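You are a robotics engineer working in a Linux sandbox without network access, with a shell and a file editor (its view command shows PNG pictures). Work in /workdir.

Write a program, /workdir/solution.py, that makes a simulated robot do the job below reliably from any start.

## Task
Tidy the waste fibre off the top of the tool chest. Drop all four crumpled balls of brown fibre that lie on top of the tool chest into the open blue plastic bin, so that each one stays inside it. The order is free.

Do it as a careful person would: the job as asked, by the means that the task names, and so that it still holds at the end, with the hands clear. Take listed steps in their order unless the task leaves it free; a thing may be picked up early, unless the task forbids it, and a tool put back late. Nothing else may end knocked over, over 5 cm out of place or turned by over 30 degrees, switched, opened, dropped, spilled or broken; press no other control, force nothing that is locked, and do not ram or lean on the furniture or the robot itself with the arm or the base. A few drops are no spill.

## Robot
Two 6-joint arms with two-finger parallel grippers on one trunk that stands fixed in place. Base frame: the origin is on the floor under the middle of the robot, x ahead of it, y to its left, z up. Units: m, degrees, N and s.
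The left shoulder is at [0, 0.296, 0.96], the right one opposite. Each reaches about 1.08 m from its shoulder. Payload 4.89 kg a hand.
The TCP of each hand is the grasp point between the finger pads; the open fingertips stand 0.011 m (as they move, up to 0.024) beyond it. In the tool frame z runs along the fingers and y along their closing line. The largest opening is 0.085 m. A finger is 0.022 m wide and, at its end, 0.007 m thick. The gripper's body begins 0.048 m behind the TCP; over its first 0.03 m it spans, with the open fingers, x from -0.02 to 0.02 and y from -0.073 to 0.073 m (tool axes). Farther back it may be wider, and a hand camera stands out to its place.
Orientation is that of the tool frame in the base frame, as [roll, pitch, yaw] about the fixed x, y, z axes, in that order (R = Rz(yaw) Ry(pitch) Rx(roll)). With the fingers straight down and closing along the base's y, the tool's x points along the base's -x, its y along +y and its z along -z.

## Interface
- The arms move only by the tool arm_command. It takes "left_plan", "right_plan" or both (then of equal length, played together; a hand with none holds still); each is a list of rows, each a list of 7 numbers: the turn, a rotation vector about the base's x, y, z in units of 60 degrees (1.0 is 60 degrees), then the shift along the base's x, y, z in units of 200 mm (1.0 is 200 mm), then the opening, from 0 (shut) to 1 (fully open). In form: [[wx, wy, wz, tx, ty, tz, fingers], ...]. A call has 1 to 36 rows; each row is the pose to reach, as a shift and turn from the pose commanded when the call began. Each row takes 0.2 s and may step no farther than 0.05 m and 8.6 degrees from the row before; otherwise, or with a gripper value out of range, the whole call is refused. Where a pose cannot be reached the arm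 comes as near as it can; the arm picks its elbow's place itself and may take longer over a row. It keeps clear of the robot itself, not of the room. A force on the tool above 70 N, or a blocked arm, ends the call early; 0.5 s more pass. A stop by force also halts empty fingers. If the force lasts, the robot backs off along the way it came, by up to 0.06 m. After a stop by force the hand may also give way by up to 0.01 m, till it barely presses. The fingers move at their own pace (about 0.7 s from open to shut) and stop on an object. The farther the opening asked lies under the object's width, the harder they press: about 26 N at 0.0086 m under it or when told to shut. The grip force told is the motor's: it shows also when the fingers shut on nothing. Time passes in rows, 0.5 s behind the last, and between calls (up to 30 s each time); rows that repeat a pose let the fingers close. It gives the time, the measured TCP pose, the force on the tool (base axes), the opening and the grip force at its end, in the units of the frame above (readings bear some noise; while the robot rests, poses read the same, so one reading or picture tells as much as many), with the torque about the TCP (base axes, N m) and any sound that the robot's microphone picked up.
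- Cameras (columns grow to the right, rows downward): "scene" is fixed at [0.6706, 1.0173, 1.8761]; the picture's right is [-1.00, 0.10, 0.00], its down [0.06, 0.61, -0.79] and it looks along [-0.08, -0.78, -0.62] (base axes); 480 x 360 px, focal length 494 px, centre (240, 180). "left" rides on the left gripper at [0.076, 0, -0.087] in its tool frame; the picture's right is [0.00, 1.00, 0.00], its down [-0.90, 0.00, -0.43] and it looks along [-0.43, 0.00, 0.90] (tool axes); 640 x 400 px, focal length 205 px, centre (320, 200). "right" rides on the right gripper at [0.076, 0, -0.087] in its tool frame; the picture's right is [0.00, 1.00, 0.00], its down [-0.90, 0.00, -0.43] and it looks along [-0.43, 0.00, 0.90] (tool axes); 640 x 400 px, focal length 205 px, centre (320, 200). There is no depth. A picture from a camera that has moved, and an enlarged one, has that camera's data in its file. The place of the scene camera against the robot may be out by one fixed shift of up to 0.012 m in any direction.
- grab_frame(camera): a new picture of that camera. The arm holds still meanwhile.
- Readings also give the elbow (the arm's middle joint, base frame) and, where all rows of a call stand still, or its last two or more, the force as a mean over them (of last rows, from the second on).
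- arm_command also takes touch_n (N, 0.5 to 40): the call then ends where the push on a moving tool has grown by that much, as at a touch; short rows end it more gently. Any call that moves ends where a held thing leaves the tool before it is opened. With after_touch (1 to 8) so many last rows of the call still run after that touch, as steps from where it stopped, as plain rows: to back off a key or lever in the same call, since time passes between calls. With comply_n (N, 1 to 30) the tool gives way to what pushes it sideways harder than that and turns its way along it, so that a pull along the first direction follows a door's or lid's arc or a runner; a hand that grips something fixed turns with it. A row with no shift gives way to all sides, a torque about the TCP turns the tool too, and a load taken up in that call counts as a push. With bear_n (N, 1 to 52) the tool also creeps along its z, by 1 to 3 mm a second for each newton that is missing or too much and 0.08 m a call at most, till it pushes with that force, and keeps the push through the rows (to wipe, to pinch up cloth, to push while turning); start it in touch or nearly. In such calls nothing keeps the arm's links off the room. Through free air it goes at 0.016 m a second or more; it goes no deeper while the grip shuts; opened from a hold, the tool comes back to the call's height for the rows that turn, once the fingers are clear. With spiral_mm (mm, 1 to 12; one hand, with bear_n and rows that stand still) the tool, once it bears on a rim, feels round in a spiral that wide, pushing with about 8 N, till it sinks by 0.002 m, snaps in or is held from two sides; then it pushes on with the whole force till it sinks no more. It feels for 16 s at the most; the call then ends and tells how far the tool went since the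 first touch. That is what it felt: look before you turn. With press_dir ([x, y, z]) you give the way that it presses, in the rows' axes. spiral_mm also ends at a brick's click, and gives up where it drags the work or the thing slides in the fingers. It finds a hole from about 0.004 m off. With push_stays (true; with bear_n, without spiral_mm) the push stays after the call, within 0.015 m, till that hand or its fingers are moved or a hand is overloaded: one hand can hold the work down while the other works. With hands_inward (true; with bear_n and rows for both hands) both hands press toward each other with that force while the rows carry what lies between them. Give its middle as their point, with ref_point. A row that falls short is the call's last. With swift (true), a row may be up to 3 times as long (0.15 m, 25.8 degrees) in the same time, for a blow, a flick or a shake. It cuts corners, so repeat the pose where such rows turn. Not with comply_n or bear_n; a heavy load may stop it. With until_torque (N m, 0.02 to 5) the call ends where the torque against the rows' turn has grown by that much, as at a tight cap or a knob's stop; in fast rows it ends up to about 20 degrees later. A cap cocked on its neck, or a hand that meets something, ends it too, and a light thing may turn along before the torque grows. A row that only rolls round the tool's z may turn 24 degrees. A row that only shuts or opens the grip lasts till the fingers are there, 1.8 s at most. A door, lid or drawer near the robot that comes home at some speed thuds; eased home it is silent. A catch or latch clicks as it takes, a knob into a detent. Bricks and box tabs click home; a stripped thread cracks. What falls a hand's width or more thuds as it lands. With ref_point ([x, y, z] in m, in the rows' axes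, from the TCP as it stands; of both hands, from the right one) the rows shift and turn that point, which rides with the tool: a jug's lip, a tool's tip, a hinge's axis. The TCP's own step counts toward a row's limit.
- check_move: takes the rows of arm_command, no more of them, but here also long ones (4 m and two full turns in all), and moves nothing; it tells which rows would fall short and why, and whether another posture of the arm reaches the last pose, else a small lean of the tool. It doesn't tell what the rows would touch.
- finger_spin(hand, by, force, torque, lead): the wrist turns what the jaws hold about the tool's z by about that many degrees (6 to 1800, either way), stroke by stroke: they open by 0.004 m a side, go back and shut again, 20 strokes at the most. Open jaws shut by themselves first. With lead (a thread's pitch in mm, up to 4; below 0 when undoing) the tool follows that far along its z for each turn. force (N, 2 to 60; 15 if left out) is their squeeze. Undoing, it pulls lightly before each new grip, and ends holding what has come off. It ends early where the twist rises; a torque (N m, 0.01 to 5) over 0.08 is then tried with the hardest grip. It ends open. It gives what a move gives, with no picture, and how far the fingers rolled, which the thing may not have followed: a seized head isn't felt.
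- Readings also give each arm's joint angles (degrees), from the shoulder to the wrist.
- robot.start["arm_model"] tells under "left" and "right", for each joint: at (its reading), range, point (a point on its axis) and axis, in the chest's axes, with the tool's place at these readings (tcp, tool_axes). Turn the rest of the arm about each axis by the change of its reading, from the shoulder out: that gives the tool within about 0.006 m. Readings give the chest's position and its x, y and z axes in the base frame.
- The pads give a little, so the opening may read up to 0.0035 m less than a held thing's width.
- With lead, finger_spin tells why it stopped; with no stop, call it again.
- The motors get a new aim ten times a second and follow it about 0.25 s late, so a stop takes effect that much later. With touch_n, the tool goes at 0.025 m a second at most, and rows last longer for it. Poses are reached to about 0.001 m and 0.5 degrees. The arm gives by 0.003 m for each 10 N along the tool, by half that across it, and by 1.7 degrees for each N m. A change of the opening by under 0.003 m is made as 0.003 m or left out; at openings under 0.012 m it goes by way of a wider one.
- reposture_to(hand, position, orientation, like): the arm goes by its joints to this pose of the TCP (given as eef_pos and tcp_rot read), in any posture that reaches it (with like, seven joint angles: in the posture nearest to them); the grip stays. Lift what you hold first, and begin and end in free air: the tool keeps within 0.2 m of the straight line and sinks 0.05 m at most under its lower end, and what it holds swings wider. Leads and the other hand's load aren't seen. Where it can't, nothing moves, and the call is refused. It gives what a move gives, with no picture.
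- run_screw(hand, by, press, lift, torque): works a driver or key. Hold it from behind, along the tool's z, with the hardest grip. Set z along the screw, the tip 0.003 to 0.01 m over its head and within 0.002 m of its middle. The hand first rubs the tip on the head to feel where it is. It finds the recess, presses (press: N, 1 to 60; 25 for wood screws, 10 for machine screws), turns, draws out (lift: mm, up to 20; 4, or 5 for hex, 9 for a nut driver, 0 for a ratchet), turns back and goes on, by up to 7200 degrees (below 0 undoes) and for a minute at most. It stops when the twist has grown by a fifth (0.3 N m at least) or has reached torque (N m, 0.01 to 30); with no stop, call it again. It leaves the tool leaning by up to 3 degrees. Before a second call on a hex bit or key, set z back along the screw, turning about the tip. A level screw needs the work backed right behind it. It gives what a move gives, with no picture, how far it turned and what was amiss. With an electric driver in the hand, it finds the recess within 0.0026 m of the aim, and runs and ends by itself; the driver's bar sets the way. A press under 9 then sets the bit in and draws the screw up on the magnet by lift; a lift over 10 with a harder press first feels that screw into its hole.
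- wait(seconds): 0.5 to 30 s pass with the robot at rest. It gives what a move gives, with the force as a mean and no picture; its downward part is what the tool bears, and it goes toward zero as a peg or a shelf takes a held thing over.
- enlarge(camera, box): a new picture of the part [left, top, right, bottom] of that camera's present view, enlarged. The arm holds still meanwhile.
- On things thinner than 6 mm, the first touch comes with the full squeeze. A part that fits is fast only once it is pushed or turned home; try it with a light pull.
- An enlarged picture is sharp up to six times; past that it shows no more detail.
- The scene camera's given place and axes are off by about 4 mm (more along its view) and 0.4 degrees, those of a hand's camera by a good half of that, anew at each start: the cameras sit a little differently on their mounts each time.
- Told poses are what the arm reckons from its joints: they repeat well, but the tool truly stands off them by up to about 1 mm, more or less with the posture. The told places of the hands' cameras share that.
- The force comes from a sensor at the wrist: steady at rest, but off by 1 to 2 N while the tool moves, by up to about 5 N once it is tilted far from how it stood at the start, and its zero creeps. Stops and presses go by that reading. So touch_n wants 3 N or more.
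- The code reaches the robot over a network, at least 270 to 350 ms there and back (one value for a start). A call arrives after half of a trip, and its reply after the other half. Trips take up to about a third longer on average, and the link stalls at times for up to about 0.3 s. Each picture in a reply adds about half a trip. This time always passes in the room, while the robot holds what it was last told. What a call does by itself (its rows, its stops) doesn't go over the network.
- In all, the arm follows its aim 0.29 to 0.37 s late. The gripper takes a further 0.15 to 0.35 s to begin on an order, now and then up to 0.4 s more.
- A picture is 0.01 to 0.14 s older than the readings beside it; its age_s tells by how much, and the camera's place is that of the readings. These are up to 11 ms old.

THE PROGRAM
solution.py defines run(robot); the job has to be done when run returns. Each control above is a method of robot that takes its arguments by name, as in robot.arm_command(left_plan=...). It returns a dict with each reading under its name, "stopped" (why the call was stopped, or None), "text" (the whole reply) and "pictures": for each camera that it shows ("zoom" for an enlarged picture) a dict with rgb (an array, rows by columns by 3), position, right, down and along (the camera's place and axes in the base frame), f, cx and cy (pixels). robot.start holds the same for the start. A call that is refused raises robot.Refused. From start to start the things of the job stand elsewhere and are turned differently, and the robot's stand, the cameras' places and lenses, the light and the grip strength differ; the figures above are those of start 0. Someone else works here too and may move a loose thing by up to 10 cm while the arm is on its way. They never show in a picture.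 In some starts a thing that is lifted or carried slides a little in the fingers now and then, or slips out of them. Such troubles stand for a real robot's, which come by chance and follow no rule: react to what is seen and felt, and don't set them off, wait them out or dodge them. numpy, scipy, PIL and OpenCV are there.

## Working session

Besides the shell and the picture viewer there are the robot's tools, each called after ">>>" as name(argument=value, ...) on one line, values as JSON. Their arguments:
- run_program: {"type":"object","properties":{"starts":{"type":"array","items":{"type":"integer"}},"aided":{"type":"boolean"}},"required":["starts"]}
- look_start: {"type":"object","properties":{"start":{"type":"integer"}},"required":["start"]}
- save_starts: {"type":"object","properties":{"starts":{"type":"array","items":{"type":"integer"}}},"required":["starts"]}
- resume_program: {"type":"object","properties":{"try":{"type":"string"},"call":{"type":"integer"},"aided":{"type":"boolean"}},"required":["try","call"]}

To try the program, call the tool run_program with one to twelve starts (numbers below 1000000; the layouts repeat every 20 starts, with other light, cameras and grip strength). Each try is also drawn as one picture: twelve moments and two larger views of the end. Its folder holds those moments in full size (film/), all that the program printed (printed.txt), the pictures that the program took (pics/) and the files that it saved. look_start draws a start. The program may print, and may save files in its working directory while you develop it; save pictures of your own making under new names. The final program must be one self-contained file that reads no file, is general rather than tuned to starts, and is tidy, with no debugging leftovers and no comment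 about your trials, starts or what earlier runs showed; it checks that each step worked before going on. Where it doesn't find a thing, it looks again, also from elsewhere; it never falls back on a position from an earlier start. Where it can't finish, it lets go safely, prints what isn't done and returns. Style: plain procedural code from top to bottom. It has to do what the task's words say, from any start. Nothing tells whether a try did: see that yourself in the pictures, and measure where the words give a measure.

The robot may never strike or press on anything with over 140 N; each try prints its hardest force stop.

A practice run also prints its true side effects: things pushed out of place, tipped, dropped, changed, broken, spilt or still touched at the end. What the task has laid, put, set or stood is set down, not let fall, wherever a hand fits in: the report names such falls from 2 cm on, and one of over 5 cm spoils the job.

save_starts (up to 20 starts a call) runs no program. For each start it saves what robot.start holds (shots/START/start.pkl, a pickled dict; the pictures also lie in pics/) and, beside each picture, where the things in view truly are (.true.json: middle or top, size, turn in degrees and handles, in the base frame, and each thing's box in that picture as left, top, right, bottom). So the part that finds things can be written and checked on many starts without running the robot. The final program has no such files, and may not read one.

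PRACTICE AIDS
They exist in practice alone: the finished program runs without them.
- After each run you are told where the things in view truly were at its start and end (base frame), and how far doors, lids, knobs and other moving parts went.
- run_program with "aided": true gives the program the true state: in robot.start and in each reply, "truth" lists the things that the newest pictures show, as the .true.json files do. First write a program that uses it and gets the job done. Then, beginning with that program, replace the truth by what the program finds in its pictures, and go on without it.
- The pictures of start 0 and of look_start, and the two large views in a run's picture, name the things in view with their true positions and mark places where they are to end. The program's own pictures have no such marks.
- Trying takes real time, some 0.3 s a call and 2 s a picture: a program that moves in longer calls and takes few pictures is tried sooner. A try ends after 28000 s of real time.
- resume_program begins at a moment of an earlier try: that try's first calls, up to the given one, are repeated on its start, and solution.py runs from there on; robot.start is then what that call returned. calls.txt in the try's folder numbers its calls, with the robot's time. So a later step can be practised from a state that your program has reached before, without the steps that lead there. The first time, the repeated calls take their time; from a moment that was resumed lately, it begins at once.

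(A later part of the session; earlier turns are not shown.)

```bash
cd /workdir && sed -n 520,1000p dev/main.py
```

```text
            length = max(4 * np.sqrt(np.linalg.eigvalsh(part["spread"]).max()) for part in parts)
            if length < LONGEST_BALL and max(part["area"] for part in parts) < largest_area:
                break
        balls += [part for part in parts if part["area"] > LEAST_BALL_AREA]
    return balls


def take_pictures(robot, cameras):
    return {camera: robot.grab_frame(camera=camera)["pictures"][camera] for camera in cameras}


def update(world, pictures):
    """Find the bin, the pipe and the balls; what is out of sight stays as it was last seen."""
    views = [make_view(world, camera, picture, world["z"] + BALL_MIDDLE) for camera, picture in pictures.items()]
    hand_views = [view for view in views if view["camera"] in HANDS]
    find_bin(world, hand_views)
    if world["bin"] is not None:
        find_pipe(world, hand_views)
        find_balls(world, views)


def look(robot, world, cameras=CAMERAS):
    update(world, take_pictures(robot, cameras))


def nearest_ball(world, xy, within):
    """The loose ball whose line of sight passes nearest to this place, or None if none passes that near."""
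    def miss(ball):
        return np.linalg.norm(ball["unstretch"] @ (ball["xy"] - xy))

    return min((ball for ball in world["loose"] if miss(ball) < within), key=miss, default=None)


# ---------------------------------------------------------------- planning

def attitudes():
    """Tilts and yaws to choose from; the fingers may lean far away from the robot but little toward it."""
    tilts = [(0, 0)] + [(tilt * np.cos(way), tilt * np.sin(way))
                        for tilt in (8, 16, 24, 32, 40) for way in np.radians(np.arange(0, 360, 30))]
    return np.array([(*tilt, yaw) for tilt in tilts if tilt[1] < 20 for yaw in range(-195, 196, 15)], float)


def attitude_cost(world, hand, poses):
    """An upright hand that needn't turn far is best."""
    change = poses[:, -3:] - measured_pose(world, hand)[3:]
    tilt = np.hypot(poses[:, -3], poses[:, -2])
    return 0.15 * tilt + 0.04 * np.hypot(change[:, 0], change[:, 1]) + 0.015 * np.abs(change[:, 2])


def with_position(position, turns):
    return np.column_stack([np.broadcast_to(position, turns.shape), turns])


def ball_width(ball, poses):
    """The ball's width along the line on which the fingers close, less the loose fibres."""
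    line = rotation(poses).apply([0, 1, 0])[..., :2]
    width = 4 * np.sqrt(((line @ ball["spread"]) * line).sum(axis=-1) / (line ** 2).sum(axis=-1)) - 0.008
    return np.clip(width, 0.04, 0.066)


def grasp_room(world, grasp, ball):
    """The least clearance on the way in, and with the fingers shut on the ball."""
    others = [other for other in world["loose"] if other is not ball]
    way_in = backed_off(np.tile(grasp["pose"], (5, 1)), [0, 0.025, 0.055, 0.1, 0.16])
    return min(room(world, grasp["hand"], way_in, grasp["opening"], others),
               room(world, grasp["hand"], grasp["pose"], 0.045, others))


def plan_grasp(world, ball, hands=HANDS):
    """The hand, pose and opening that take this ball with the most room at the least cost, or None."""
    options = []
    for hand, opening, back in itertools.product(hands, (OPEN, 0.07), (0, 0.008, 0.015)):
        poses = with_position([*ball["xy"], world["z"] + GRASP_HEIGHT], attitudes())
        poses = backed_off(poses, np.full(len(poses), back))
        poses = poses[solve_arm(world, hand, poses)[0] & solve_arm(world, hand, overhead(world, poses))[0]]
        if not len(poses):
            continue
        width = ball_width(ball, poses)
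        far = max(np.linalg.norm(xy - world["base"][hand][:2]) for xy in (ball["xy"], world["bin"][:2]))
        overhang = np.maximum(outside_top(world, overhead(world, poses)[:, :2]) + 0.05, 0)
        costs = (attitude_cost(world, hand, poses) + 250 * width + 70000 * back ** 2 + 100 * (OPEN - opening)
                 + 1000 * np.maximum(width + 0.024 - opening, 0) + 100 * max(far - 0.8, 0) + 200 * overhang
                 + 30 * np.linalg.norm(ball["xy"] - world["base"][hand][:2]))
        for failed in world["failed"]:
            if np.linalg.norm(failed[:2] - ball["xy"]) < 0.03:
                costs += 12 * np.exp(-(((poses[:, 3:] - failed[3:]) / [15, 15, 35]) ** 2).sum(axis=1))
        options += [{"hand": hand, "pose": pose, "opening": opening, "cost": cost} for pose, cost in zip(poses, costs)]
    best = None
    for grasp in sorted(options, key=lambda grasp: grasp["cost"]):
        if best and grasp["cost"] >= best["cost"]:
            break
        if room(world, grasp["hand"], grasp["pose"], grasp["opening"]) < (best["room"] if best else 0):
            continue
        grasp["room"] = grasp_room(world, grasp, ball)
        grasp["cost"] += 40 * max(1 - grasp["room"] / AMPLE_ROOM, 0) ** 2
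        if grasp["room"] > 0 and (not best or grasp["cost"] < best["cost"]):
            best = grasp
    return best


def plan_release(world, hand, opening):
    """The pose, as low in the bin as the hand fits and clear of the balls there, at which to let go, or None.

    A ball may hang out sideways between the fingers, the farther where they have only its edge.
    """
    inner = BIN_HALF - [BIN_WALL, (BIN_LEDGE + BIN_WALL) / 2] - BIN_MARGIN
    shift = np.array([0, (BIN_WALL - BIN_LEDGE) / 2])
    bin_axes = turned_axes(world["bin"][2])
    turns = attitudes()
    turns = turns[np.abs(turns[:, 2] - measured_pose(world, hand)[5]) < 140]
    tool = placed(with_position(0, turns), np.vstack(hand_blocks(opening))[::2]).astype(np.float32)
    flat = tool[..., :2] @ bin_axes.astype(np.float32)
    play = 0.012 if world["reading"][hand + "_grip_width"] > 0.036 else 0.03
    ball_half = BALL_RADIUS + np.abs(rotation(with_position(0, turns)).apply([play, 0, 0])[:, :2] @ bin_axes)
    binned = [in_bin_frame(world, ball["xy"]) - shift for ball in world["binned"]]
    options = []
    for spot in itertools.product((-0.028, -0.018, 0, 0.018, 0.028), np.linspace(-0.06, 0.06, 7)):
        spot = np.array(spot)
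        over_wall = (np.abs(flat + spot.astype(np.float32)) > inner).any(axis=2)
        floor = np.where(over_wall, BIN_HEIGHT, BIN_WALL)
        for other in binned:
            over_ball = ((flat + (spot - other).astype(np.float32)) ** 2).sum(axis=2) < 0.032 ** 2
            floor = np.maximum(floor, over_ball * (2 * BALL_RADIUS))
        overlap = max([0] + [1 - np.linalg.norm(spot - other) / 0.06 for other in binned])
        height = (floor + BIN_MARGIN - tool[..., 2]).max(axis=1)
        height = np.maximum(height, BIN_WALL + GRASP_HEIGHT + BIN_MARGIN + 0.05 * np.sqrt(overlap))
        xy = world["bin"][:2] + bin_axes @ (spot + shift)
        poses = at_height(with_position([*xy, 0], turns), world["z"] + height)
        costs = (attitude_cost(world, hand, poses) + 200 * height + overlap * (20 - 200 * min(spot[1], 0))
                 - 20 * spot[1] - 20 * abs(spot[0]) + 5 * np.linalg.norm(xy - measured_pose(world, hand)[:2]))
        above = at_height(poses, world["z"] + CARRY_HEIGHT)
        fine = (np.abs(spot) + ball_half < inner).all(axis=1)
        fine &= solve_arm(world, hand, poses)[0] & solve_arm(world, hand, above)[0]
        options += zip(costs[fine], poses[fine])
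    for _, pose in sorted(options, key=lambda option: option[0]):
        points = placed(pose, np.vstack(hand_blocks(opening)))
        if min(wall_distance(world, points).min(), arm_room(world, hand, pose)) > BIN_MARGIN:
            return pose
    return None


def plan_look(world, xy):
    """A hand and a pose that have its camera look down on this place, or None."""
    hand = min(HANDS, key=lambda hand: np.linalg.norm(xy - world["base"][hand][:2]))
    poses = with_position([*xy, world["z"] + 0.34], attitudes())
    poses[:, :3] -= rotation(poses).apply(HAND_CAMERA)
    nadir = rotation(poses).inv().apply([0, 0, -1])
    fine = (-0.5 < nadir[:, 0]) & (nadir[:, 0] < 0.15) & solve_arm(world, hand, poses)[0]
    for pose in poses[fine][np.argsort(attitude_cost(world, hand, poses)[fine])]:
        if wall_distance(world, placed(pose, np.vstack(hand_blocks(OPEN)))).min() > 2 * AMPLE_ROOM:
            return hand, pose
    return None


def plan_free_place(world, hands):
    """One of these hands and an upright pose a little over a free place near the robot, or None."""
    spots = GRID[::15, ::15].reshape(-1, 2)
    spots = spots[outside_top(world, spots) < -0.06]
    poses = with_position([0, 0, world["z"] + fingertip(0) + 0.03], np.zeros((len(spots), 3)))
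    poses[:, :2] = spots
    gaps = clearance(world, placed(poses, np.vstack(hand_blocks(OPEN))), world["loose"]).min(axis=1)
    far = np.max([np.linalg.norm(spots - base[:2], axis=1) for base in world["base"].values()], axis=0)
    options = []
    for hand in hands:
        fine = (gaps > AMPLE_ROOM) & solve_arm(world, hand, overhead(world, poses))[0]
        costs = far + 0.1 * np.linalg.norm(spots - world["base"][hand][:2], axis=1) - 5 * gaps
        options += [(cost, hand, pose) for cost, pose in zip(costs[fine], poses[fine])]
    return min(options, key=lambda option: option[0])[1:] if options else None


# ---------------------------------------------------------------- moving

def command(robot, world, rows, **options):
    """Send each hand's rows (turn in degrees, shift and opening in m); True if nothing stopped them."""
    plans = {hand + "_plan": (hand_rows / ROW_UNITS).tolist() for hand, hand_rows in rows.items()}
    try:
        world["reading"] = robot.arm_command(**plans, **options)
    except robot.Refused:
        return False
    return not world["reading"]["stopped"]


def move(robot, world, goals, step=0.04, **options):
    """Take the hands straight to their goals, starting and ending softly; True if they got there."""
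    change = np.array([np.subtract(goal, measured_pose(world, hand)) for hand, goal in goals.items()])
    distance = np.linalg.norm(change[:, :3], axis=1).max()
    angle = (np.hypot(change[:, 3], change[:, 4]) + np.abs(change[:, 5])).max()
    length = max(distance / step, angle / 8, 0.1)
    for calls_left in range(int(np.ceil(length / 18)), 0, -1):
        count = int(np.ceil(1.5 * min(length, 18))) + 1
        share = np.linspace(0, 1, count + 1)[1:]
        share = share ** 2 * (3 - 2 * share) / calls_left
        rows = {}
        for hand, goal in goals.items():
            start = measured_pose(world, hand)
            poses = start + np.outer(share, goal - start)
            turns = (rotation(poses) * rotation(start).inv()).as_rotvec(degrees=True)
            rows[hand] = np.column_stack([turns, poses[:, :3] - start[:3], np.full(count, world["opening"][hand])])
        if not command(robot, world, rows, **options):
            return False
    errors = np.array([np.subtract(goal, measured_pose(world, hand)) for hand, goal in goals.items()])
    return np.abs(errors[:, :3]).max() < 0.006 and np.abs(errors[:, 3:]).max() < 4


def set_grip(robot, world, hand, opening, by_way_of=()):
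    """Open or shut the fingers and return their width."""
    world["opening"][hand] = opening
    widths = [*by_way_of, opening, opening, opening]
    command(robot, world, {hand: np.column_stack([np.zeros((len(widths), 6)), widths])})
    return world["reading"][hand + "_grip_width"]


def holds_ball(world, hand):
    return world["opening"][hand] == 0 and world["reading"][hand + "_grip_width"] > 0.012


def rise(robot, world, hand, along_fingers=False):
    """Take a hand up to the carrying height, going on after a stop; True if it is there."""
    for _ in range(4):
        pose = measured_pose(world, hand)
        if pose[2] > world["z"] + CARRY_HEIGHT - 0.01:
            return True
        goal = overhead(world, pose) if along_fingers else at_height(pose, world["z"] + CARRY_HEIGHT)
        move(robot, world, {hand: goal}, step=0.025)
    return False


def travel(robot, world, hand, goal, step=0.04):
    """Move one hand above everything on the top; it turns only where it is well clear of the wall."""
    if not rise(robot, world, hand):
        return False
    start = measured_pose(world, hand)
    way = [goal]
    if wall_distance(world, placed(np.linspace(start, goal, 12), np.vstack(hand_blocks(OPEN)))).min() < AMPLE_ROOM:
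        way = [start.copy(), np.array(goal), goal]
        for pose in way[:2]:
            pose[0] -= max(0.15 - wall_distance(world, pose), 0)
    return all(move(robot, world, {hand: pose}, step) for pose in way)


def make_way(robot, world, hand):
    """Send the other hand aside, from where it still sees the top."""
    return travel(robot, world, OTHER[hand], ASIDE[OTHER[hand]])


def go_home(robot, world):
    """Both hands open and up at the survey poses, the lower one first."""
    for hand in sorted(HANDS, key=lambda hand: measured_pose(world, hand)[2]):
        world["opening"][hand] = OPEN
        travel(robot, world, hand, SURVEY[hand])


# ---------------------------------------------------------------- the steps of the job

def find_chest(robot, world):
    """Find the chest's top, from other places too if need be; True if it was found."""
    for shift in ((0, 0, 0), (-0.07, 0, 0.02), (0.05, 0, -0.03), (0, 0.05, 0), (0, -0.05, 0)):
        move(robot, world, {hand: np.add(SURVEY[hand], (*shift, 0, 0, 0)) for hand in HANDS})
        pictures = take_pictures(robot, CAMERAS)
        for _ in range(2):
            height = find_top(world, pictures)
            if height is None:
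                break
            world["z"] = height
        else:
            white_balance(world, pictures)
            return True
    return False


def look_down_on(robot, world, xy):
    plan = plan_look(world, xy)
    if plan:
        hand, pose = plan
        if make_way(robot, world, hand) and travel(robot, world, hand, pose):
            look(robot, world)
        go_home(robot, world)


def survey(robot, world):
    """Look over the whole top afresh; if no ball is loose, look into the bin, and all round if some are missing."""
    go_home(robot, world)
    world["brown"][:] = False
    pictures = take_pictures(robot, CAMERAS)
    find_top(world, pictures)
    update(world, pictures)
    places = [world["middle"] + world["axes"] @ (world["half"] * share)
              for share in ((0.6, 0.6), (0.6, -0.6), (0.8, 0), (-0.6, 0))]
    for xy in places if world["bin"] is None else [world["bin"][:2], *places]:
        if world["loose"]:
            break
        look_down_on(robot, world, xy)
        if len(world["binned"]) >= BALLS:
            break


def touch_down(robot, world, hands):
    """Lower one of these hands, shut, onto a free place until it touches lightly; returns that hand, or None."""
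    plan = plan_free_place(world, hands)
    if plan is None:
        return None
    hand, pose = plan
    world["opening"][hand] = 0.0
    if not (make_way(robot, world, hand) and travel(robot, world, hand, overhead(world, pose), step=0.03)):
        return None
    look(robot, world)
    if room(world, hand, pose, OPEN, world["loose"]) < AMPLE_ROOM / 2:
        return None
    if move(robot, world, {hand: pose}, touch_n=TOUCH):
        move(robot, world, {hand: pose - [0, 0, 0.05, 0, 0, 0]}, step=0.003, touch_n=TOUCH)
    if world["reading"]["stopped"] and measured_pose(world, hand)[2] < pose[2]:
        return hand
    rise(robot, world, hand)
    return None


def feel_height(robot, world):
    """Touch the top with the fingertips to know its height exactly; True if it is about where it was seen."""
    hand = touch_down(robot, world, HANDS)
    if hand is None:
        return False
    height = measured_pose(world, hand)[2] - fingertip(0)
    felt = abs(height - world["z"]) < 0.018
    if felt:
        world["z"] = height
    return rise(robot, world, hand) and felt


def choose_ball(robot, world):
    """The best grasp and its ball, or None; before giving up, each ball is looked at from close by."""
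    places = [ball["xy"] for ball in world["loose"]]
    while True:
        plans = [(plan_grasp(world, ball), ball) for ball in world["loose"]]
        plans = [(grasp, ball) for grasp, ball in plans if grasp]
        if plans or not places:
            return min(plans, key=lambda plan: plan[0]["cost"], default=None)
        look_down_on(robot, world, places.pop())


def line_up(robot, world, grasp, ball):
    """Bring the open hand over the ball until a new look changes the plan no more; None if it can't."""
    hand = grasp["hand"]
    for _ in range(4):
        world["opening"][hand] = grasp["opening"]
        if not travel(robot, world, hand, overhead(world, grasp["pose"])):
            return None
        look(robot, world)
        aim, ball = grasp["pose"], nearest_ball(world, ball["xy"], 0.13)
        grasp = ball and plan_grasp(world, ball, [hand])
        if grasp is None:
            return None
        if np.all(np.abs(grasp["pose"] - aim) < [0.015, 0.015, 0.015, 20, 20, 20]):
            break
    return grasp, ball


def reach_in(robot, world, grasp, ball):
    """Lower the fingers round the ball in two stages, looking after each; True if it lies between them."""
    hand = grasp["hand"]
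    world["opening"][hand] = grasp["opening"]
    if not (travel(robot, world, hand, overhead(world, grasp["pose"]))
            and move(robot, world, {hand: backed_off(grasp["pose"], 0.065)}, step=0.02, touch_n=TOUCH)):
        return False
    look(robot, world, HANDS)
    seen = nearest_ball(world, ball["xy"], 0.012)
    if seen is None or grasp_room(world, grasp, seen) < min(grasp["room"], 0.01) - 0.006:
        return False
    if not move(robot, world, {hand: grasp["pose"]}, step=0.008, touch_n=TOUCH):
        return False
    look(robot, world, [hand])
    return nearest_ball(world, ball["xy"], 0.016) is not None


def pick(robot, world, grasp, ball):
    """Take a ball and lift it to the carrying height; True if the hand holds it there."""
    hand = grasp["hand"]
    lined_up = make_way(robot, world, hand) and line_up(robot, world, grasp, ball)
    if not lined_up:
        world["failed"].append(grasp["pose"])
        return False
    grasp, ball = lined_up
    if reach_in(robot, world, grasp, ball):
        width = set_grip(robot, world, hand, 0.0, by_way_of=np.arange(0.064, 0.03, -0.004))
        if holds_ball(world, hand) and width < grasp["opening"] - 0.003:
            world["brown"][np.linalg.norm(GRID - ball["xy"], axis=2) < 0.045] = False
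            world["loose"] = [other for other in world["loose"] if np.linalg.norm(other["xy"] - ball["xy"]) > 0.03]
            return rise(robot, world, hand, along_fingers=True) and holds_ball(world, hand)
    world["failed"].append(grasp["pose"])
    set_grip(robot, world, hand, grasp["opening"])
    rise(robot, world, hand, along_fingers=True)
    return False


def bin_shift(before, after):
    """How far the bin's ends have moved."""
    turn = (after[2] - before[2] + 90) % 180 - 90
    return np.linalg.norm(after[:2] - before[:2]) + np.radians(abs(turn)) * BIN_HALF[1]


def drop(robot, world, hand):
    """Carry the ball to the bin, lower it in and let go, unless it slips out before."""
    for _ in range(6):
        width, planned_for = world["reading"][hand + "_grip_width"], world["bin"]
        opening = min(width + 0.022, OPEN)
        pose = plan_release(world, hand, opening)
        if pose is None or not holds_ball(world, hand):
            return
        arrived = travel(robot, world, hand, at_height(pose, world["z"] + CARRY_HEIGHT), step=0.03)
        if not holds_ball(world, hand):
            return
        look(robot, world)
        slid = abs(world["reading"][hand + "_grip_width"] - width) > 0.003
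        if not arrived or slid or bin_shift(planned_for, world["bin"]) > 0.007:
            continue
        move(robot, world, {hand: pose}, step=0.01, touch_n=TOUCH)
        look(robot, world, [OTHER[hand]])
        here = measured_pose(world, hand)
        if outside_bin(world, here[:2]) < -BALL_RADIUS and here[2] < max(pose[2] + 0.01, world["z"] + BIN_HEIGHT):
            set_grip(robot, world, hand, opening)
            if rise(robot, world, hand):
                set_grip(robot, world, hand, OPEN)
            return
        rise(robot, world, hand)


def set_down(robot, world, hand):
    """Put a ball that couldn't be taken to the bin back on the top, where either hand can try again."""
    for _ in range(3):
        if not holds_ball(world, hand) or touch_down(robot, world, [hand]):
            break
    set_grip(robot, world, hand, OPEN)
    rise(robot, world, hand)


def tidy(robot, world):
    """Do the job; returns what is left undone, or None."""
    if not find_chest(robot, world):
        return "the top of the tool chest was not found"
    survey(robot, world)
    if world["bin"] is None:
        return "the bin was not found"
    for _ in range(3):
        felt = feel_height(robot, world)
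        survey(robot, world)
        if felt:
            break
    for _ in range(ROUNDS):
        choice = choose_ball(robot, world)
        if choice is None:
            break
        grasp, ball = choice
        if pick(robot, world, grasp, ball):
            drop(robot, world, grasp["hand"])
        if holds_ball(world, grasp["hand"]):
            set_down(robot, world, grasp["hand"])
        survey(robot, world)
    if world["loose"]:
        return f"{len(world['loose'])} of the balls could not be taken to the bin"
    if len(world["binned"]) < BALLS:
        return f"no ball is seen on the top, but only {len(world['binned'])} in the bin"
    return None


def new_world(start):
    """All that is known of the robot and the things; it is filled in as they are seen."""
    base = {hand: np.add(start["chest position"], start["arm_model"][hand]["point"][0]) for hand in HANDS}
    return {"reading": start, "base": base, "opening": dict.fromkeys(HANDS, OPEN),
            "z": start["chest position"][2], "balance": {},
            "bin": None, "pipe": None, "loose": [], "binned": [], "failed": [],
            "brown": np.zeros(GRID.shape[:2], bool), "eye": np.zeros((*GRID.shape[:2], 3), np.float32)}


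def run(robot):
    undone = tidy(robot, new_world(robot.start))
    print(f"Not done: {undone}." if undone else "Done: all four balls are in the bin.")
```

```bash
cd /workdir && cat dev/tail.py; cat dev/ev.py; ls runs/009_start403; cat runs/009_start403/trace.txt | cut -c1-260 | sed -n 1,200p
```

```text
# ======== development logging (not part of the final program)
import copy, pickle, time, traceback
np.set_printoptions(precision=3, suppress=True, linewidth=200)
LOG = []
import builtins, os
TRACE = []
def print(*a):
    TRACE.append(' '.join(map(str, a)))
    if 'one:' in TRACE[-1]:
        builtins.print(*a)
TRUTH = {}


class Spy:
    def __init__(self, robot):
        self.r = robot; self.start = robot.start; self.Refused = robot.Refused
    def __getattr__(self, name):
        f = getattr(self.r, name)
        def g(**kw):
            out = f(**kw)
            if name == 'grab_frame' and 'truth' in out:
                TRUTH[kw['camera']] = out['truth']
            if name == 'arm_command':
                hs = [h for h in HANDS if h + '_plan' in kw]
                notes = [l for l in out['text'].split('\n') if 'reach' in l or 'short' in l or 'sound' in l or 'stop' in l or 'thud' in l or 'hear' in l]
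                print('   cmd t=%.1f' % out['t'], *[f"{h[0]} {measured_pose({'reading': out}, h)} w={out[h + '_grip_width']} F={out[h + '_force']}" for h in hs], (out['stopped'] or '')[:150], [n[:200] for n in notes if 'stopped in' not in n] or '')
            return out
        return g


_update = update
def update(world, pictures):
    before = {k: copy.deepcopy(v) for k, v in world.items() if k not in ('brown', 'eye')}
    t = time.process_time()
    _update(world, pictures)
    truth = {(x['name'], tuple(x['centre'])): x for c in pictures for x in TRUTH.get(c, [])}
    truth = list(truth.values())
    LOG.append(dict(world=before, pics={c: dict(p, rgb=np.array(p['rgb'])) for c, p in pictures.items()}, truth=truth))
    tb = [x for x in truth if x['name'] == 'parts bin']
    balls = np.array([x['centre'][:2] for x in truth if 'clump' in x['name']]).reshape(-1, 2)
    def err(b):
        return (1000 * (b['xy'] - balls[np.linalg.norm(balls - b['xy'], axis=1).argmin()])).round().astype(int) if len(balls) else ''
    e = ''
    if tb and world['bin'] is not None:
        e = f"err {(1000 * (world['bin'][:2] - tb[0]['centre'][:2])).round()} {(world['bin'][2] - tb[0]['yaw'] + 180) % 360 - 180:.1f}"
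    print(f" look#{len(LOG) - 1}", ''.join(c[0] for c in pictures), 'bin', world['bin'], e, 'pipe', None if world['pipe'] is None else world['pipe'][:2],
          'loose', *[f"{b['xy']}{err(b)}a{b['area'] * 1e4:.0f}" for b in world['loose']], 'binned', *[f"{err(b)}a{b['area'] * 1e4:.0f}" for b in world['binned']], '%.1fs' % (time.process_time() - t))


def traced(name, show=lambda out: out):
    f = globals()[name]
    def g(*a, **k):
        t = time.process_time()
        out = f(*a, **k)
        print(name, '->', show(out), '%.1fs' % (time.process_time() - t))
        return out
    globals()[name] = g

for _n in ('plan_grasp', 'plan_release', 'plan_look', 'find_top', 'plan_free_place', 'feel_height', 'reach_in', 'pick', 'drop', 'set_down'):
    traced(_n, lambda o: ' '.join(f'{k}={np.round(v, 3) if k != "hand" else v}' for k, v in o.items()) if isinstance(o, dict) else o)
_run = run
def run(robot):
    try:
        _run(Spy(robot))
    finally:
        open('trace.txt', 'w').write('\n'.join(TRACE) + '\n')
        pickle.dump(LOG, open('log.pkl', 'wb'))
# the notable events of runs
import sys,re,glob,os,numpy as np
for d in sorted(glob.glob(sys.argv[1]+'*'),key=lambda f:int(re.findall(r'start(\d+)',f)[0])):
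    f=d+'/trace.txt' if os.path.exists(d+'/trace.txt') else d+'/printed.txt'
    L=open(f).read().split('\n'); print('==',d,L[-2][:80])
    pipe=None; widths=[]; last=''; binerr=[]
    for i,l in enumerate(L):
        if l.startswith(' look#'):
            last=l.split()[0]
            m=re.search(r'pipe \[(.*?)\]',l)
            if m:
                p=np.array(m[1].split(),float)
                if pipe is not None and np.linalg.norm(p-pipe)>0.02: print('   pipe',last,l.split()[1],pipe,'->',p)
                pipe=p
            m=re.search(r'err \[(.*?)\] (\S+)',l)
            if m:
                e=np.array(m[1].split(),float)
                if np.linalg.norm(e)>9 or abs(float(m[2]))>3.5: binerr.append(f"{last}{l.split()[1]}{e.astype(int).tolist()}{m[2]}")
        if re.search(r'-> (False|None)',l) and not l.startswith('drop'): print('  ',last,l[:120])
        if l.startswith('   cmd') and ('stop' in l or "['" in l or '["' in l) and not (last=='look#1' and 'as was asked' in l): print('  ',last,l[3:330])
        if l.startswith('reach_in -> True'): widths.append(re.search(r'w=(\S+) F=(\[.*?\])',L[i+1]).groups())
        if l.startswith('set_down'): print('  ',last,l)
    print('   grips',*[f"{w}/{eval(F)[2]}N" for w,F in widths]); 
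    if binerr: print('   bin',*binerr)
calls.txt
film
film.png
log.pkl
pics
printed.txt
solution.py
trace.txt
   cmd t=3.0 l [ 0.559  0.23   1.4   -0.    -5.7    0.   ] w=0.0852 F=[-0.6, -0.4, -0.7] r [ 0.56  -0.19   1.4   -0.121 -5.9   -0.205] w=0.0852 F=[0.6, -0.1, -0.8]  
find_top -> 0.9697870629859943 0.3s
find_top -> 0.9699414532001523 0.2s
   cmd t=6.2 r [ 0.56  -0.19   1.4   -0.069 -5.9    0.295] w=0.0852 F=[0.2, 0.2, -0.6]  
   cmd t=7.5 l [ 0.56   0.23   1.4    0.19  -6.2   -0.089] w=0.0852 F=[-0.1, -0.5, -0.6]  
find_top -> 0.9689754069169244 0.2s
 look#0 lrs bin [  0.647   0.064 276.5  ]  pipe [0.782 0.224] loose [0.5   0.253]a36 [ 0.642 -0.106]a33 [ 0.592 -0.23 ]a34 [0.609 0.251]a25 binned 0.5s
plan_free_place -> ('right', array([ 0.49 , -0.17 ,  1.024,  0.   ,  0.   ,  0.   ])) 0.1s
   cmd t=12.4 l [ 0.54   0.42   1.4   -0.111 -6.2   -0.105] w=0.0852 F=[0.1, -0.8, 0.0]  
   cmd t=16.1 r [ 0.489 -0.17   1.165  0.499 -0.401 -0.098] w=0.0 F=[0.7, 0.2, -0.5]  
 look#1 lrs bin [  0.644   0.06  275.5  ]  pipe [0.781 0.228] loose [ 0.583 -0.233]a39 [ 0.621 -0.104]a36 [0.501 0.259]a38 [0.608 0.253]a27 binned 0.5s
   cmd t=24.6 r [ 0.49  -0.17   1.024 -0.2   -0.1   -0.1  ] w=0.0 F=[0.4, -0.1, 0.2]  
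   cmd t=29.5 r [ 0.49  -0.17   0.984 -0.2   -0.1   -0.1  ] w=0.0 F=[0.0, -0.3, 0.1] stopped in row 21 (right hand): the force on the tool changed by as much as was asked; the commanded pose now lies on the row's line, as far along as  
   cmd t=32.8 r [ 0.489 -0.17   1.155 -0.2   -0.1   -0.1  ] w=0.0 F=[0.6, 0.4, -0.8]  
feel_height -> True 0.7s
   cmd t=35.9 r [ 0.56  -0.19   1.4    0.1   -5.8    0.005] w=0.0852 F=[-0.1, 0.1, -0.3]  
   cmd t=38.6 l [ 0.56   0.23   1.4    0.089 -6.2   -0.095] w=0.0852 F=[0.1, 0.0, 0.0]  
find_top -> 0.9691460462287268 0.2s
 look#2 lrs bin [  0.649   0.062 278.   ]  pipe [0.786 0.228] loose [ 0.645 -0.104]a36 [0.501 0.255]a37 [ 0.594 -0.23 ]a35 [0.611 0.252]a27 binned 0.5s
plan_grasp -> hand=right pose=[ 0.645 -0.104  0.988  0.     0.    60.   ] opening=0.085 cost=35.676 room=0.025 0.3s
plan_grasp -> hand=left pose=[ 0.501  0.255  0.988  0.     0.    60.   ] opening=0.085 cost=29.601 room=0.021 0.3s
plan_grasp -> hand=right pose=[  0.594  -0.23    0.988   0.      0.    -60.   ] opening=0.085 cost=31.679 room=0.025 0.3s
plan_grasp -> hand=left pose=[  0.611   0.252   0.988   0.      0.    -60.   ] opening=0.085 cost=30.79 room=0.024 0.3s
   cmd t=44.5 r [ 0.54 -0.38  1.4   0.   -5.8   0.  ] w=0.0852 F=[-0.4, 0.2, -0.4]  
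   cmd t=48.2 l [ 0.501  0.255  1.154 -0.124  0.186 60.2  ] w=0.0852 F=[-0.1, 0.0, 0.5]  
 look#3 lrs bin [  0.647   0.059 277.   ]  pipe [0.785 0.226] loose [ 0.644 -0.103]a35 [ 0.595 -0.232]a36 [0.5   0.253]a37 [0.612 0.251]a30 binned 0.6s
plan_grasp -> hand=left pose=[ 0.5    0.253  0.988  0.     0.    60.   ] opening=0.085 cost=28.701 room=0.023 0.2s
   cmd t=51.6 l [ 0.5    0.253  1.154 -0.124  0.186 60.1  ] w=0.0852 F=[-0.2, 0.2, 0.4]  
   cmd t=56.7 l [ 0.501  0.253  1.053  0.071 -0.274 59.6  ] w=0.0852 F=[-0.2, -0.4, 0.4]  
 look#4 lr bin [  0.648   0.06  278.   ]  pipe [0.785 0.226] loose [0.499 0.252]a38 [0.612 0.245]a32 [ 0.644 -0.103]a34 [ 0.595 -0.232]a36 binned 0.5s
   cmd t=62.2 l [ 0.5    0.253  0.987  0.087 -0.05  60.1  ] w=0.0852 F=[0.4, 0.0, -0.2]  
 look#5 l bin [  0.648   0.06  278.   ]  pipe [0.785 0.226] loose [0.497 0.249]a36 [0.612 0.245]a32 [ 0.644 -0.103]a34 [ 0.595 -0.232]a36 binned 0.1s
reach_in -> True 0.7s
   cmd t=66.5 l [ 0.5    0.253  0.987  0.124 -0.186 60.1  ] w=0.0436 F=[0.0, -0.1, 0.6]  
   cmd t=69.8 l [ 0.499  0.253  1.155  0.087 -0.05  60.1  ] w=0.0436 F=[0.1, 0.0, -1.0]  
pick -> True 1.5s
plan_release -> [ 0.665  0.044  1.005 -8.     0.    75.   ] 0.6s
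   cmd t=74.4 l [ 0.666  0.044  1.154 -8.198 -0.088 75.152] w=0.0392 F=[-0.3, -0.2, -0.6]  
 look#6 lrs bin [  0.644   0.058 277.5  ]  pipe [0.785 0.226] loose [0.612 0.245]a34 [ 0.595 -0.232]a37 [ 0.643 -0.111]a34 binned a8 0.5s
plan_release -> [  0.676   0.08    1.042   8.    -13.856  90.   ] 0.9s
   cmd t=79.7 l [  0.675   0.08    1.155   8.084 -13.906  90.016] w=0.0392 F=[0.4, -1.4, -0.1]  
 look#7 lrs bin [  0.646   0.058 277.5  ]  pipe [0.785 0.226] loose [0.612 0.245]a33 [ 0.644 -0.103]a34 [ 0.595 -0.232]a37 binned a8 0.5s
   cmd t=87.4 l [  0.676   0.08    1.042   8.084 -13.906  90.016] w=0.0316 F=[0.6, -1.2, 0.5]  
 look#8 r bin [  0.648   0.069 277.   ]  pipe [0.785 0.226] loose [0.612 0.245]a33 [ 0.644 -0.103]a34 [ 0.595 -0.232]a36 binned a8 0.2s
   cmd t=90.2 l [  0.676   0.08    1.043   8.084 -13.906  90.016] w=0.0612 F=[0.5, -1.2, 0.6]  
   cmd t=92.7 l [  0.676   0.08    1.154   8.084 -13.906  90.016] w=0.0612 F=[0.7, -0.9, -0.6]  
   cmd t=94.6 l [  0.676   0.08    1.154   8.084 -13.906  90.016] w=0.0852 F=[0.4, -1.1, -0.9]  
drop -> None 3.0s
   cmd t=99.5 l [ 0.56   0.23   1.4    0.511 -5.899  0.126] w=0.0852 F=[0.4, -0.5, -1.1]  
   cmd t=102.2 r [ 0.56  -0.19   1.4   -0.058 -6.101  0.395] w=0.0852 F=[0.3, 0.3, -0.3]  
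find_top -> 0.9687108681619961 0.2s
 look#9 lrs bin [  0.649   0.062 277.   ]  pipe [0.786 0.228] loose [ 0.645 -0.104]a35 [ 0.594 -0.23 ]a36 [0.611 0.251]a27 binned a28 0.5s
plan_grasp -> hand=right pose=[ 0.645 -0.104  0.988  0.     0.    45.   ] opening=0.085 cost=35.118 room=0.018 0.3s
plan_grasp -> hand=right pose=[  0.594  -0.23    0.988   0.      0.    -60.   ] opening=0.085 cost=31.834 room=0.025 0.3s
plan_grasp -> hand=left pose=[  0.611   0.251   0.988   0.      0.    -60.   ] opening=0.085 cost=30.758 room=0.024 0.3s
   cmd t=107.8 r [ 0.54  -0.38   1.399  0.39  -6.101 -0.079] w=0.0852 F=[0.2, 0.8, 0.2]  
   cmd t=111.5 l [  0.611   0.252   1.155  -0.235   0.211 -60.4  ] w=0.0852 F=[-0.3, -0.1, 0.1]  
 look#10 lrs bin [  0.648   0.06  278.   ]  pipe [0.786 0.228] loose [ 0.645 -0.103]a35 [ 0.594 -0.232]a37 [0.613 0.25 ]a27 binned a30 0.6s
plan_grasp -> hand=left pose=[  0.613   0.25    0.988   0.      0.    -60.   ] opening=0.085 cost=28.964 room=0.025 0.2s
   cmd t=114.9 l [  0.613   0.25    1.155  -0.237   0.209 -59.9  ] w=0.0852 F=[-0.2, -0.2, 0.3]  
   cmd t=120.0 l [  0.613   0.249   1.052   0.36   -0.023 -59.901] w=0.0852 F=[-0.4, -0.4, 0.2]  
 look#11 lr bin [  0.65    0.067 276.   ]  pipe [0.786 0.228] loose [ 0.645 -0.104]a35 [ 0.595 -0.232]a36 [0.614 0.248]a30 binned a30 0.5s
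   cmd t=125.3 l [  0.613   0.249   0.988  -0.036  -0.137 -59.9  ] w=0.0852 F=[-0.3, -0.4, 0.2]  
 look#12 l bin [  0.65    0.067 276.   ]  pipe [0.786 0.228] loose [0.615 0.248]a32 [ 0.645 -0.104]a35 [ 0.595 -0.232]a36 binned a30 0.1s
reach_in -> True 0.6s
   cmd t=130.2 l [  0.613   0.249   0.988  -0.036  -0.137 -59.9  ] w=0.04 F=[-0.3, -0.2, 0.2]  
   cmd t=133.3 l [  0.613   0.25    1.154  -0.036  -0.137 -59.9  ] w=0.04 F=[-0.3, -0.1, -0.5]  
pick -> True 1.4s
plan_release -> [  0.643   0.084   1.004   6.928   4.    -60.   ] 1.0s
   cmd t=137.2 l [  0.643   0.084   1.154   6.618   3.937 -59.993] w=0.04 F=[-0.6, 0.1, 0.2]  
 look#13 lrs bin [  0.648   0.062 276.5  ]  pipe [0.788 0.227] loose [ 0.644 -0.104]a35 [ 0.595 -0.232]a37 binned a24 0.5s
   cmd t=146.7 l [  0.643   0.084   1.005   7.051   4.187 -59.993] w=0.0404 F=[-0.4, -0.5, 0.6]  
 look#14 r bin [  0.648   0.069 277.5  ]  pipe [0.788 0.227] loose [ 0.645 -0.104]a35 [ 0.595 -0.232]a36 binned a25 0.2s
   cmd t=149.5 l [  0.643   0.084   1.005   7.051   4.187 -59.993] w=0.0616 F=[-0.1, -0.4, 0.8]  
   cmd t=152.4 l [  0.642   0.084   1.154   7.101   4.1   -60.   ] w=0.0616 F=[-0.3, -0.1, 0.1]  
   cmd t=154.5 l [  0.643   0.085   1.154   7.051   4.187 -59.993] w=0.0852 F=[-0.3, -0.3, 0.1]  
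drop -> None 1.8s
   cmd t=158.5 l [ 0.56   0.23   1.4    0.27  -5.901 -0.285] w=0.0852 F=[0.2, -0.8, -0.9]  
   cmd t=161.2 r [ 0.56  -0.19   1.4   -0.221 -5.999 -0.21 ] w=0.0852 F=[0.6, 0.3, 0.2]  
find_top -> 0.9669783472441282 0.2s
 look#15 lrs bin [  0.65    0.062 277.   ]  pipe [0.786 0.228] loose [ 0.645 -0.104]a36 [ 0.593 -0.23 ]a35 binned a27 a22 0.5s
plan_grasp -> hand=right pose=[ 0.645 -0.104  0.988  0.     0.    45.   ] opening=0.085 cost=35.422 room=0.018 0.3s
plan_grasp -> hand=right pose=[  0.593  -0.23    0.988   0.      0.    -45.   ] opening=0.085 cost=31.543 room=0.025 0.3s
   cmd t=166.4 l [ 0.539  0.42   1.4   -0.09  -5.9    0.095] w=0.0852 F=[0.4, -0.7, -0.3]  
   cmd t=169.5 r [  0.593  -0.23    1.155   0.212   0.072 -44.7  ] w=0.0852 F=[0.3, 0.4, 0.3]  
 look#16 lrs bin [  0.644   0.061 278.   ]  pipe [0.787 0.226] loose [ 0.645 -0.107]a34 [ 0.594 -0.231]a36 binned a23 a19 0.4s
plan_grasp -> hand=right pose=[  0.594  -0.231   0.988   0.      0.    -60.   ] opening=0.085 cost=30.723 room=0.025 0.1s
   cmd t=173.1 r [  0.595  -0.231   1.155   0.137  -0.037 -60.   ] w=0.0852 F=[0.2, 0.4, -0.3]  
   cmd t=178.2 r [  0.594  -0.232   1.053  -0.26   -0.15  -59.9  ] w=0.0852 F=[0.4, 0.6, 0.0]  
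 look#17 lr bin [  0.647   0.059 276.   ]  pipe [0.787 0.226] loose [ 0.645 -0.108]a34 [ 0.594 -0.231]a35 binned a23 a19 0.5s
   cmd t=183.7 r [  0.594  -0.231   0.987   0.173   0.1   -59.9  ] w=0.0852 F=[0.2, 0.3, -0.3]  
 look#18 r bin [  0.647   0.059 276.   ]  pipe [0.787 0.226] loose [ 0.593 -0.229]a35 [ 0.638 -0.113]a31 binned a23 a19 0.1s
reach_in -> True 0.6s
   cmd t=188.5 r [  0.594  -0.231   0.988   0.087   0.049 -60.4  ] w=0.0416 F=[0.4, 0.2, 2.4]  
   cmd t=191.8 r [  0.594  -0.231   1.153   0.174   0.099 -60.4  ] w=0.0416 F=[0.2, -0.3, -0.7]  
pick -> True 1.3s
plan_release -> [  0.604   0.036   1.02    0.     16.    -90.   ] 1.2s
   cmd t=196.2 r [  0.603   0.009   1.155  -0.047  14.422 -86.599] w=0.0204 F=[0.1, 0.2, -0.6] stopped in row 13 (right hand): the held thing left the tool; the commanded pose is now the measured one ['heard: thud']
 look#19 lrs bin [  0.646   0.059 278.   ]  pipe [0.787 0.226] loose [ 0.641 -0.115]a35 binned a25 a24 a24 0.5s
plan_release -> [  0.641   0.058   1.043   0.      0.    -90.   ] 1.3s
   cmd t=201.2 r [  0.641   0.059   1.154   0.3     0.1   -90.   ] w=0.0 F=[0.5, 0.2, -0.3]  
drop -> None 3.0s
   cmd t=206.1 r [ 0.559 -0.191  1.4    0.078 -6.5   -0.194] w=0.0852 F=[0.1, 1.0, 0.2]  
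   cmd t=208.8 l [ 0.56  0.23  1.4   0.01 -5.9   0.1 ] w=0.0852 F=[-0.1, 0.1, -0.5]  
find_top -> 0.9686523797389149 0.2s
 look#20 lrs bin [  0.649   0.062 278.   ]  pipe [0.786 0.228] loose [ 0.645 -0.105]a35 binned a23 a25 a22 0.5s
plan_grasp -> hand=right pose=[ 0.645 -0.105  0.988  0.     0.    45.   ] opening=0.085 cost=35.808 room=0.018 0.3s
   cmd t=213.8 l [ 0.54   0.42   1.4   -0.09  -5.9    0.095] w=0.0852 F=[-0.1, -0.7, -0.5]  
   cmd t=217.1 r [ 0.645 -0.104  1.155 -0.071 -0.071 45.1  ] w=0.0852 F=[0.2, 1.0, -0.2]  
 look#21 lrs bin [  0.644   0.062 278.5  ]  pipe [0.787 0.228] loose [ 0.643 -0.106]a34 binned a25 a27 a22 0.5s
plan_grasp -> hand=right pose=[ 0.643 -0.106  0.988  0.     0.    45.   ] opening=0.085 cost=33.477 room=0.019 0.1s
   cmd t=220.4 r [ 0.643 -0.106  1.154 -0.071 -0.071 45.   ] w=0.0852 F=[0.1, 0.8, -0.1]  
   cmd t=225.5 r [ 0.644 -0.106  1.053 -0.071 -0.071 45.   ] w=0.0852 F=[-0.2, 0.2, 0.4]  
 look#22 lr bin [  0.645   0.061 277.5  ]  pipe [0.787 0.228] loose [ 0.643 -0.107]a34 binned a27 a26 a22 0.5s
   cmd t=231.0 r [ 0.643 -0.106  0.987  0.354  0.212 45.   ] w=0.0852 F=[-0.1, 0.7, 0.3]  
 look#23 r bin [  0.645   0.061 277.5  ]  pipe [0.787 0.228] loose [ 0.641 -0.108]a35 binned a27 a26 a22 0.1s
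reach_in -> True 0.7s
   cmd t=235.3 r [ 0.643 -0.106  0.988  0.354  0.212 45.   ] w=0.0416 F=[0.0, 0.8, 0.3]  
   cmd t=238.6 r [ 0.644 -0.106  1.154  0.212  0.636 44.998] w=0.0412 F=[0.4, 0.1, -1.1]  
pick -> True 1.4s
plan_release -> [ 0.637  0.078  1.039  0.     0.    90.   ] 1.5s
   cmd t=243.2 r [ 0.637  0.077  1.154  0.001 -0.2   90.2  ] w=0.0416 F=[0.2, 0.1, 0.0]  
 look#24 lrs bin [  0.643   0.06  277.   ]  pipe [0.787 0.228] loose binned a26 a24 a23 0.5s
   cmd t=251.2 r [ 0.638  0.078  1.04   0.001 -0.2   90.2  ] w=0.0416 F=[0.2, 0.4, -0.3]  
 look#25 l bin [  0.648   0.06  277.   ]  pipe [0.787 0.228] loose binned a26 a24 a23 0.2s
   cmd t=253.9 r [ 0.638  0.078  1.04   0.001 -0.2   90.2  ] w=0.064 F=[0.2, 0.4, -0.2]  
   cmd t=256.5 r [ 0.637  0.078  1.154  0.001 -0.2   90.2  ] w=0.064 F=[0.2, 0.9, -0.3]  
   cmd t=258.4 r [ 0.637  0.078  1.154  0.001 -0.2   90.2  ] w=0.0848 F=[-0.1, 1.0, -0.5]  
drop -> None 2.3s
   cmd t=263.3 r [ 0.56  -0.19   1.401  0.279 -6.101 -0.184] w=0.0848 F=[0.2, 0.8, 0.1]  
   cmd t=266.0 l [ 0.56   0.231  1.4    0.168 -6.101 -0.289] w=0.0852 F=[-0.1, -0.2, -0.5]  
find_top -> 0.9668765378551712 0.2s
 look#26 lrs bin [  0.65    0.062 277.5  ]  pipe [0.786 0.228] loose binned a24 a25 a28 a22 0.4s
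plan_look -> ('left', array([ 0.724,  0.081,  1.213,  0.   ,  0.   , 15.   ])) 0.0s
   cmd t=270.7 r [ 0.54  -0.38   1.401 -0.01  -5.9   -0.1  ] w=0.0848 F=[0.8, 0.9, -0.3]  
   cmd t=274.0 l [ 0.724  0.081  1.212  0.174 -0.264 14.9  ] w=0.0852 F=[-0.5, 0.3, 0.0]  
 look#27 lrs bin [  0.643   0.06  277.   ]  pipe [0.784 0.224] loose binned a25 a23 a29 a26 0.5s
   cmd t=279.1 l [ 0.56   0.231  1.4   -0.07  -5.7    0.295] w=0.0852 F=[0.3, -0.4, -0.7]  
   cmd t=281.8 r [ 0.56  -0.19   1.4   -0.11  -5.9   -0.105] w=0.0848 F=[0.3, 0.0, -0.7]  
Done: all four balls are in the bin.
```

```bash
cd /workdir && grep -n -B6 -A8 "as was asked" runs/009_start504/trace.txt | cut -c1-230 | sed -n 16,70p; echo ------; grep -n -B12 -A14 "reach_in -> False" runs/009_start1009/trace.txt | cut -c1-250
```

```text
--
95-plan_release -> [   0.766   -0.028    1.038   -0.     -16.    -165.   ] 1.2s
96-   cmd t=214.1 l [   0.766   -0.028    1.155   -0.114  -15.975 -165.182] w=0.026 F=[-0.4, 0.5, 0.0]  
97- look#18 lrs bin [ 0.767 -0.044 -1.5  ]  pipe [0.791 0.236] loose [0.663 0.199]a26 binned a28 a21 0.6s
98-plan_release -> [   0.768   -0.029    1.031   -8.     -13.856 -165.   ] 0.7s
99-   cmd t=218.6 l [   0.768   -0.029    1.155   -8.031  -13.838 -164.931] w=0.026 F=[0.2, 0.2, -0.5]  
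100- look#19 lrs bin [ 0.768 -0.044 -2.5  ]  pipe [0.789 0.234] loose [0.663 0.199]a26 binned a28 a20 0.5s
101:   cmd t=225.9 l [   0.767   -0.029    1.065   -7.933  -13.813 -164.921] w=0.026 F=[0.2, 0.1, -0.9] stopped in row 15 (left hand): the force on the tool changed by as much as was asked; the commanded pose now lies on the row's
102- look#20 r bin [ 0.768 -0.03  -2.5  ]  pipe [0.791 0.236] loose [0.669 0.202]a26 binned a28 a20 0.3s
103-   cmd t=228.8 l [   0.767   -0.029    1.065   -8.031  -13.838 -164.931] w=0.0484 F=[-0.1, 0.0, -0.9]  
104-   cmd t=231.2 l [   0.768   -0.029    1.155   -7.933  -13.813 -164.921] w=0.0484 F=[-0.1, 0.3, -0.8]  
105-   cmd t=233.4 l [   0.768   -0.029    1.155   -8.031  -13.838 -164.931] w=0.0851 F=[0.0, 0.3, -0.7]  
106-drop -> None 3.3s
107-   cmd t=240.0 l [  0.664   0.1     1.278  -3.998  -9.864 -82.677] w=0.0851 F=[-0.1, -0.3, -0.6]  
108-   cmd t=246.6 l [ 0.559  0.23   1.4    0.01  -5.8    0.1  ] w=0.0851 F=[0.1, 0.0, -0.2]  
109-   cmd t=249.4 r [ 0.56  -0.19   1.4   -0.211 -6.    -0.11 ] w=0.0851 F=[0.3, -0.2, -0.2]  
--
123-   cmd t=278.9 l [0.668 0.194 0.989 0.1   0.    0.   ] w=0.0385 F=[-0.1, -0.1, -0.2]  
124-   cmd t=282.3 l [ 0.667  0.194  1.155  0.1    0.1   -0.   ] w=0.0385 F=[0.1, 0.4, -0.8]  
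125-pick -> True 1.4s
126-plan_release -> [ 0.75  -0.028  1.038 -6.928 -4.     0.   ] 1.2s
127-   cmd t=287.1 l [ 0.75  -0.028  1.156 -6.877 -4.228  0.147] w=0.0385 F=[0.5, 0.5, -0.5]  
128- look#25 lrs bin [ 0.766 -0.045 -0.5  ]  pipe [0.792 0.236] loose binned a21 a25 a19 0.5s
129:   cmd t=295.1 l [ 0.75  -0.028  1.051 -6.877 -4.228  0.147] w=0.0385 F=[0.3, 0.3, 0.9] stopped in row 17 (left hand): the force on the tool changed by as much as was asked; the commanded pose now lies on the row's line, as fa
130- look#26 r bin [ 0.766 -0.045 -0.5  ]  pipe [0.794 0.242] loose binned a21 a25 a19 0.3s
131-   cmd t=298.1 l [ 0.75  -0.027  1.05  -6.877 -4.228  0.147] w=0.0605 F=[0.4, 0.2, -0.4]  
132-   cmd t=300.7 l [ 0.75  -0.028  1.156 -6.877 -4.228  0.147] w=0.0605 F=[0.2, -0.1, -0.9]  
133-   cmd t=302.9 l [ 0.75  -0.028  1.156 -6.877 -4.228  0.147] w=0.0851 F=[0.2, 0.0, -1.0]  
134-drop -> None 2.1s
135-   cmd t=307.3 l [ 0.56   0.23   1.399 -0.33  -5.598 -0.315] w=0.0851 F=[0.2, 0.0, -0.5]  
136-   cmd t=310.1 r [ 0.56 -0.19  1.4   0.   -6.    0.  ] w=0.0851 F=[-0.7, -0.5, -0.1]  
137-find_top -> 0.9671708613247455 0.2s
------
21-plan_grasp -> hand=left pose=[  0.54    0.257   0.988   0.      0.    -75.   ] opening=0.085 cost=28.537 room=0.023 0.3s
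22-plan_grasp -> hand=right pose=[ 0.54  -0.127  0.988  0.     0.    30.   ] opening=0.085 cost=30.41 room=0.025 0.3s
23-plan_grasp -> hand=left pose=[ 0.761  0.17   0.988  0.     0.    15.   ] opening=0.085 cost=34.765 room=0.019 0.2s
24-   cmd t=47.1 r [ 0.54  -0.38   1.4   -0.211 -6.    -0.11 ] w=0.0852 F=[-0.4, -0.1, -0.6]  
25-   cmd t=51.6 l [  0.54    0.257   1.154   0.097   0.026 -75.   ] w=0.0852 F=[-0.2, -0.1, 0.0]  
26- look#3 lrs bin [  0.55   0.08 245.  ]  pipe [0.785 0.252] loose [ 0.63  -0.243]a36 [ 0.54  -0.124]a35 [0.769 0.179]a22 [0.543 0.257]a29 binned 0.4s
27-plan_grasp -> hand=left pose=[  0.543   0.257   0.988   0.      0.    -75.   ] opening=0.085 cost=27.191 room=0.021 0.1s
28-   cmd t=55.2 l [  0.543   0.257   1.155   0.097   0.026 -75.   ] w=0.0852 F=[-0.1, -0.4, 0.2]  
29-   cmd t=60.4 l [  0.543   0.257   1.053   0.097   0.026 -75.   ] w=0.0852 F=[0.2, -0.2, 0.2]  
30- look#4 lr bin [  0.548   0.08  245.   ]  pipe [0.784 0.252] loose [0.759 0.185]a30 [ 0.63  -0.244]a37 [ 0.54  -0.124]a35 [0.543 0.255]a27 binned 0.4s
31-   cmd t=66.1 l [  0.543   0.258   0.988   0.     -0.    -75.   ] w=0.0852 F=[0.1, -0.1, 0.2]  
32- look#5 l bin [  0.548   0.08  245.   ]  pipe [0.784 0.252] loose [0.759 0.185]a29 [ 0.63  -0.244]a37 [ 0.54  -0.124]a35 binned 0.1s
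33:reach_in -> False 0.6s
34-   cmd t=68.4 l [  0.543   0.258   0.988   0.     -0.    -75.   ] w=0.0852 F=[0.3, -0.4, 0.6]  
35-   cmd t=71.6 l [  0.543   0.258   1.154   0.     -0.    -75.   ] w=0.0852 F=[-0.1, -0.2, -0.3]  
36-pick -> False 1.2s
37-   cmd t=76.0 l [ 0.56   0.23   1.4    0.223 -6.399  0.211] w=0.0852 F=[0.5, 0.3, 0.3]  
38-   cmd t=78.9 r [ 0.559 -0.189  1.4    0.032 -6.1    0.3  ] w=0.0852 F=[-0.2, -0.8, 0.1]  
39-find_top -> 0.9638724271724575 0.2s
40- look#6 lrs bin [  0.55    0.078 245.   ]  pipe [0.786 0.252] loose [ 0.629 -0.244]a34 [0.54  0.258]a33 [ 0.541 -0.128]a31 [0.763 0.171]a26 binned 0.5s
41-plan_grasp -> hand=right pose=[  0.629  -0.244   0.988   0.      0.    -60.   ] opening=0.085 cost=31.941 room=0.025 0.3s
42-plan_grasp -> hand=left pose=[   0.54     0.258    0.988    0.       0.    -120.   ] opening=0.085 cost=34.557 room=0.022 0.5s
43-plan_grasp -> hand=right pose=[ 0.541 -0.128  0.988  0.     0.    15.   ] opening=0.085 cost=30.562 room=0.025 0.3s
44-plan_grasp -> hand=left pose=[ 0.763  0.171  0.988  0.     0.    15.   ] opening=0.085 cost=35.574 room=0.016 0.3s
45-   cmd t=85.5 l [ 0.54   0.42   1.4    0.121 -5.9    0.205] w=0.0852 F=[-0.3, -0.2, 0.0]  
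46-   cmd t=88.7 r [ 0.541 -0.129  1.155 -0.026  0.097 14.9  ] w=0.0852 F=[-0.2, -0.7, -0.3]  
47- look#7 lrs bin [  0.55    0.078 245.   ]  pipe [0.783 0.252] loose [ 0.63  -0.248]a35 [ 0.54 -0.13]a32 [0.76  0.169]a24 [0.54  0.252]a26 binned 0.5s
```

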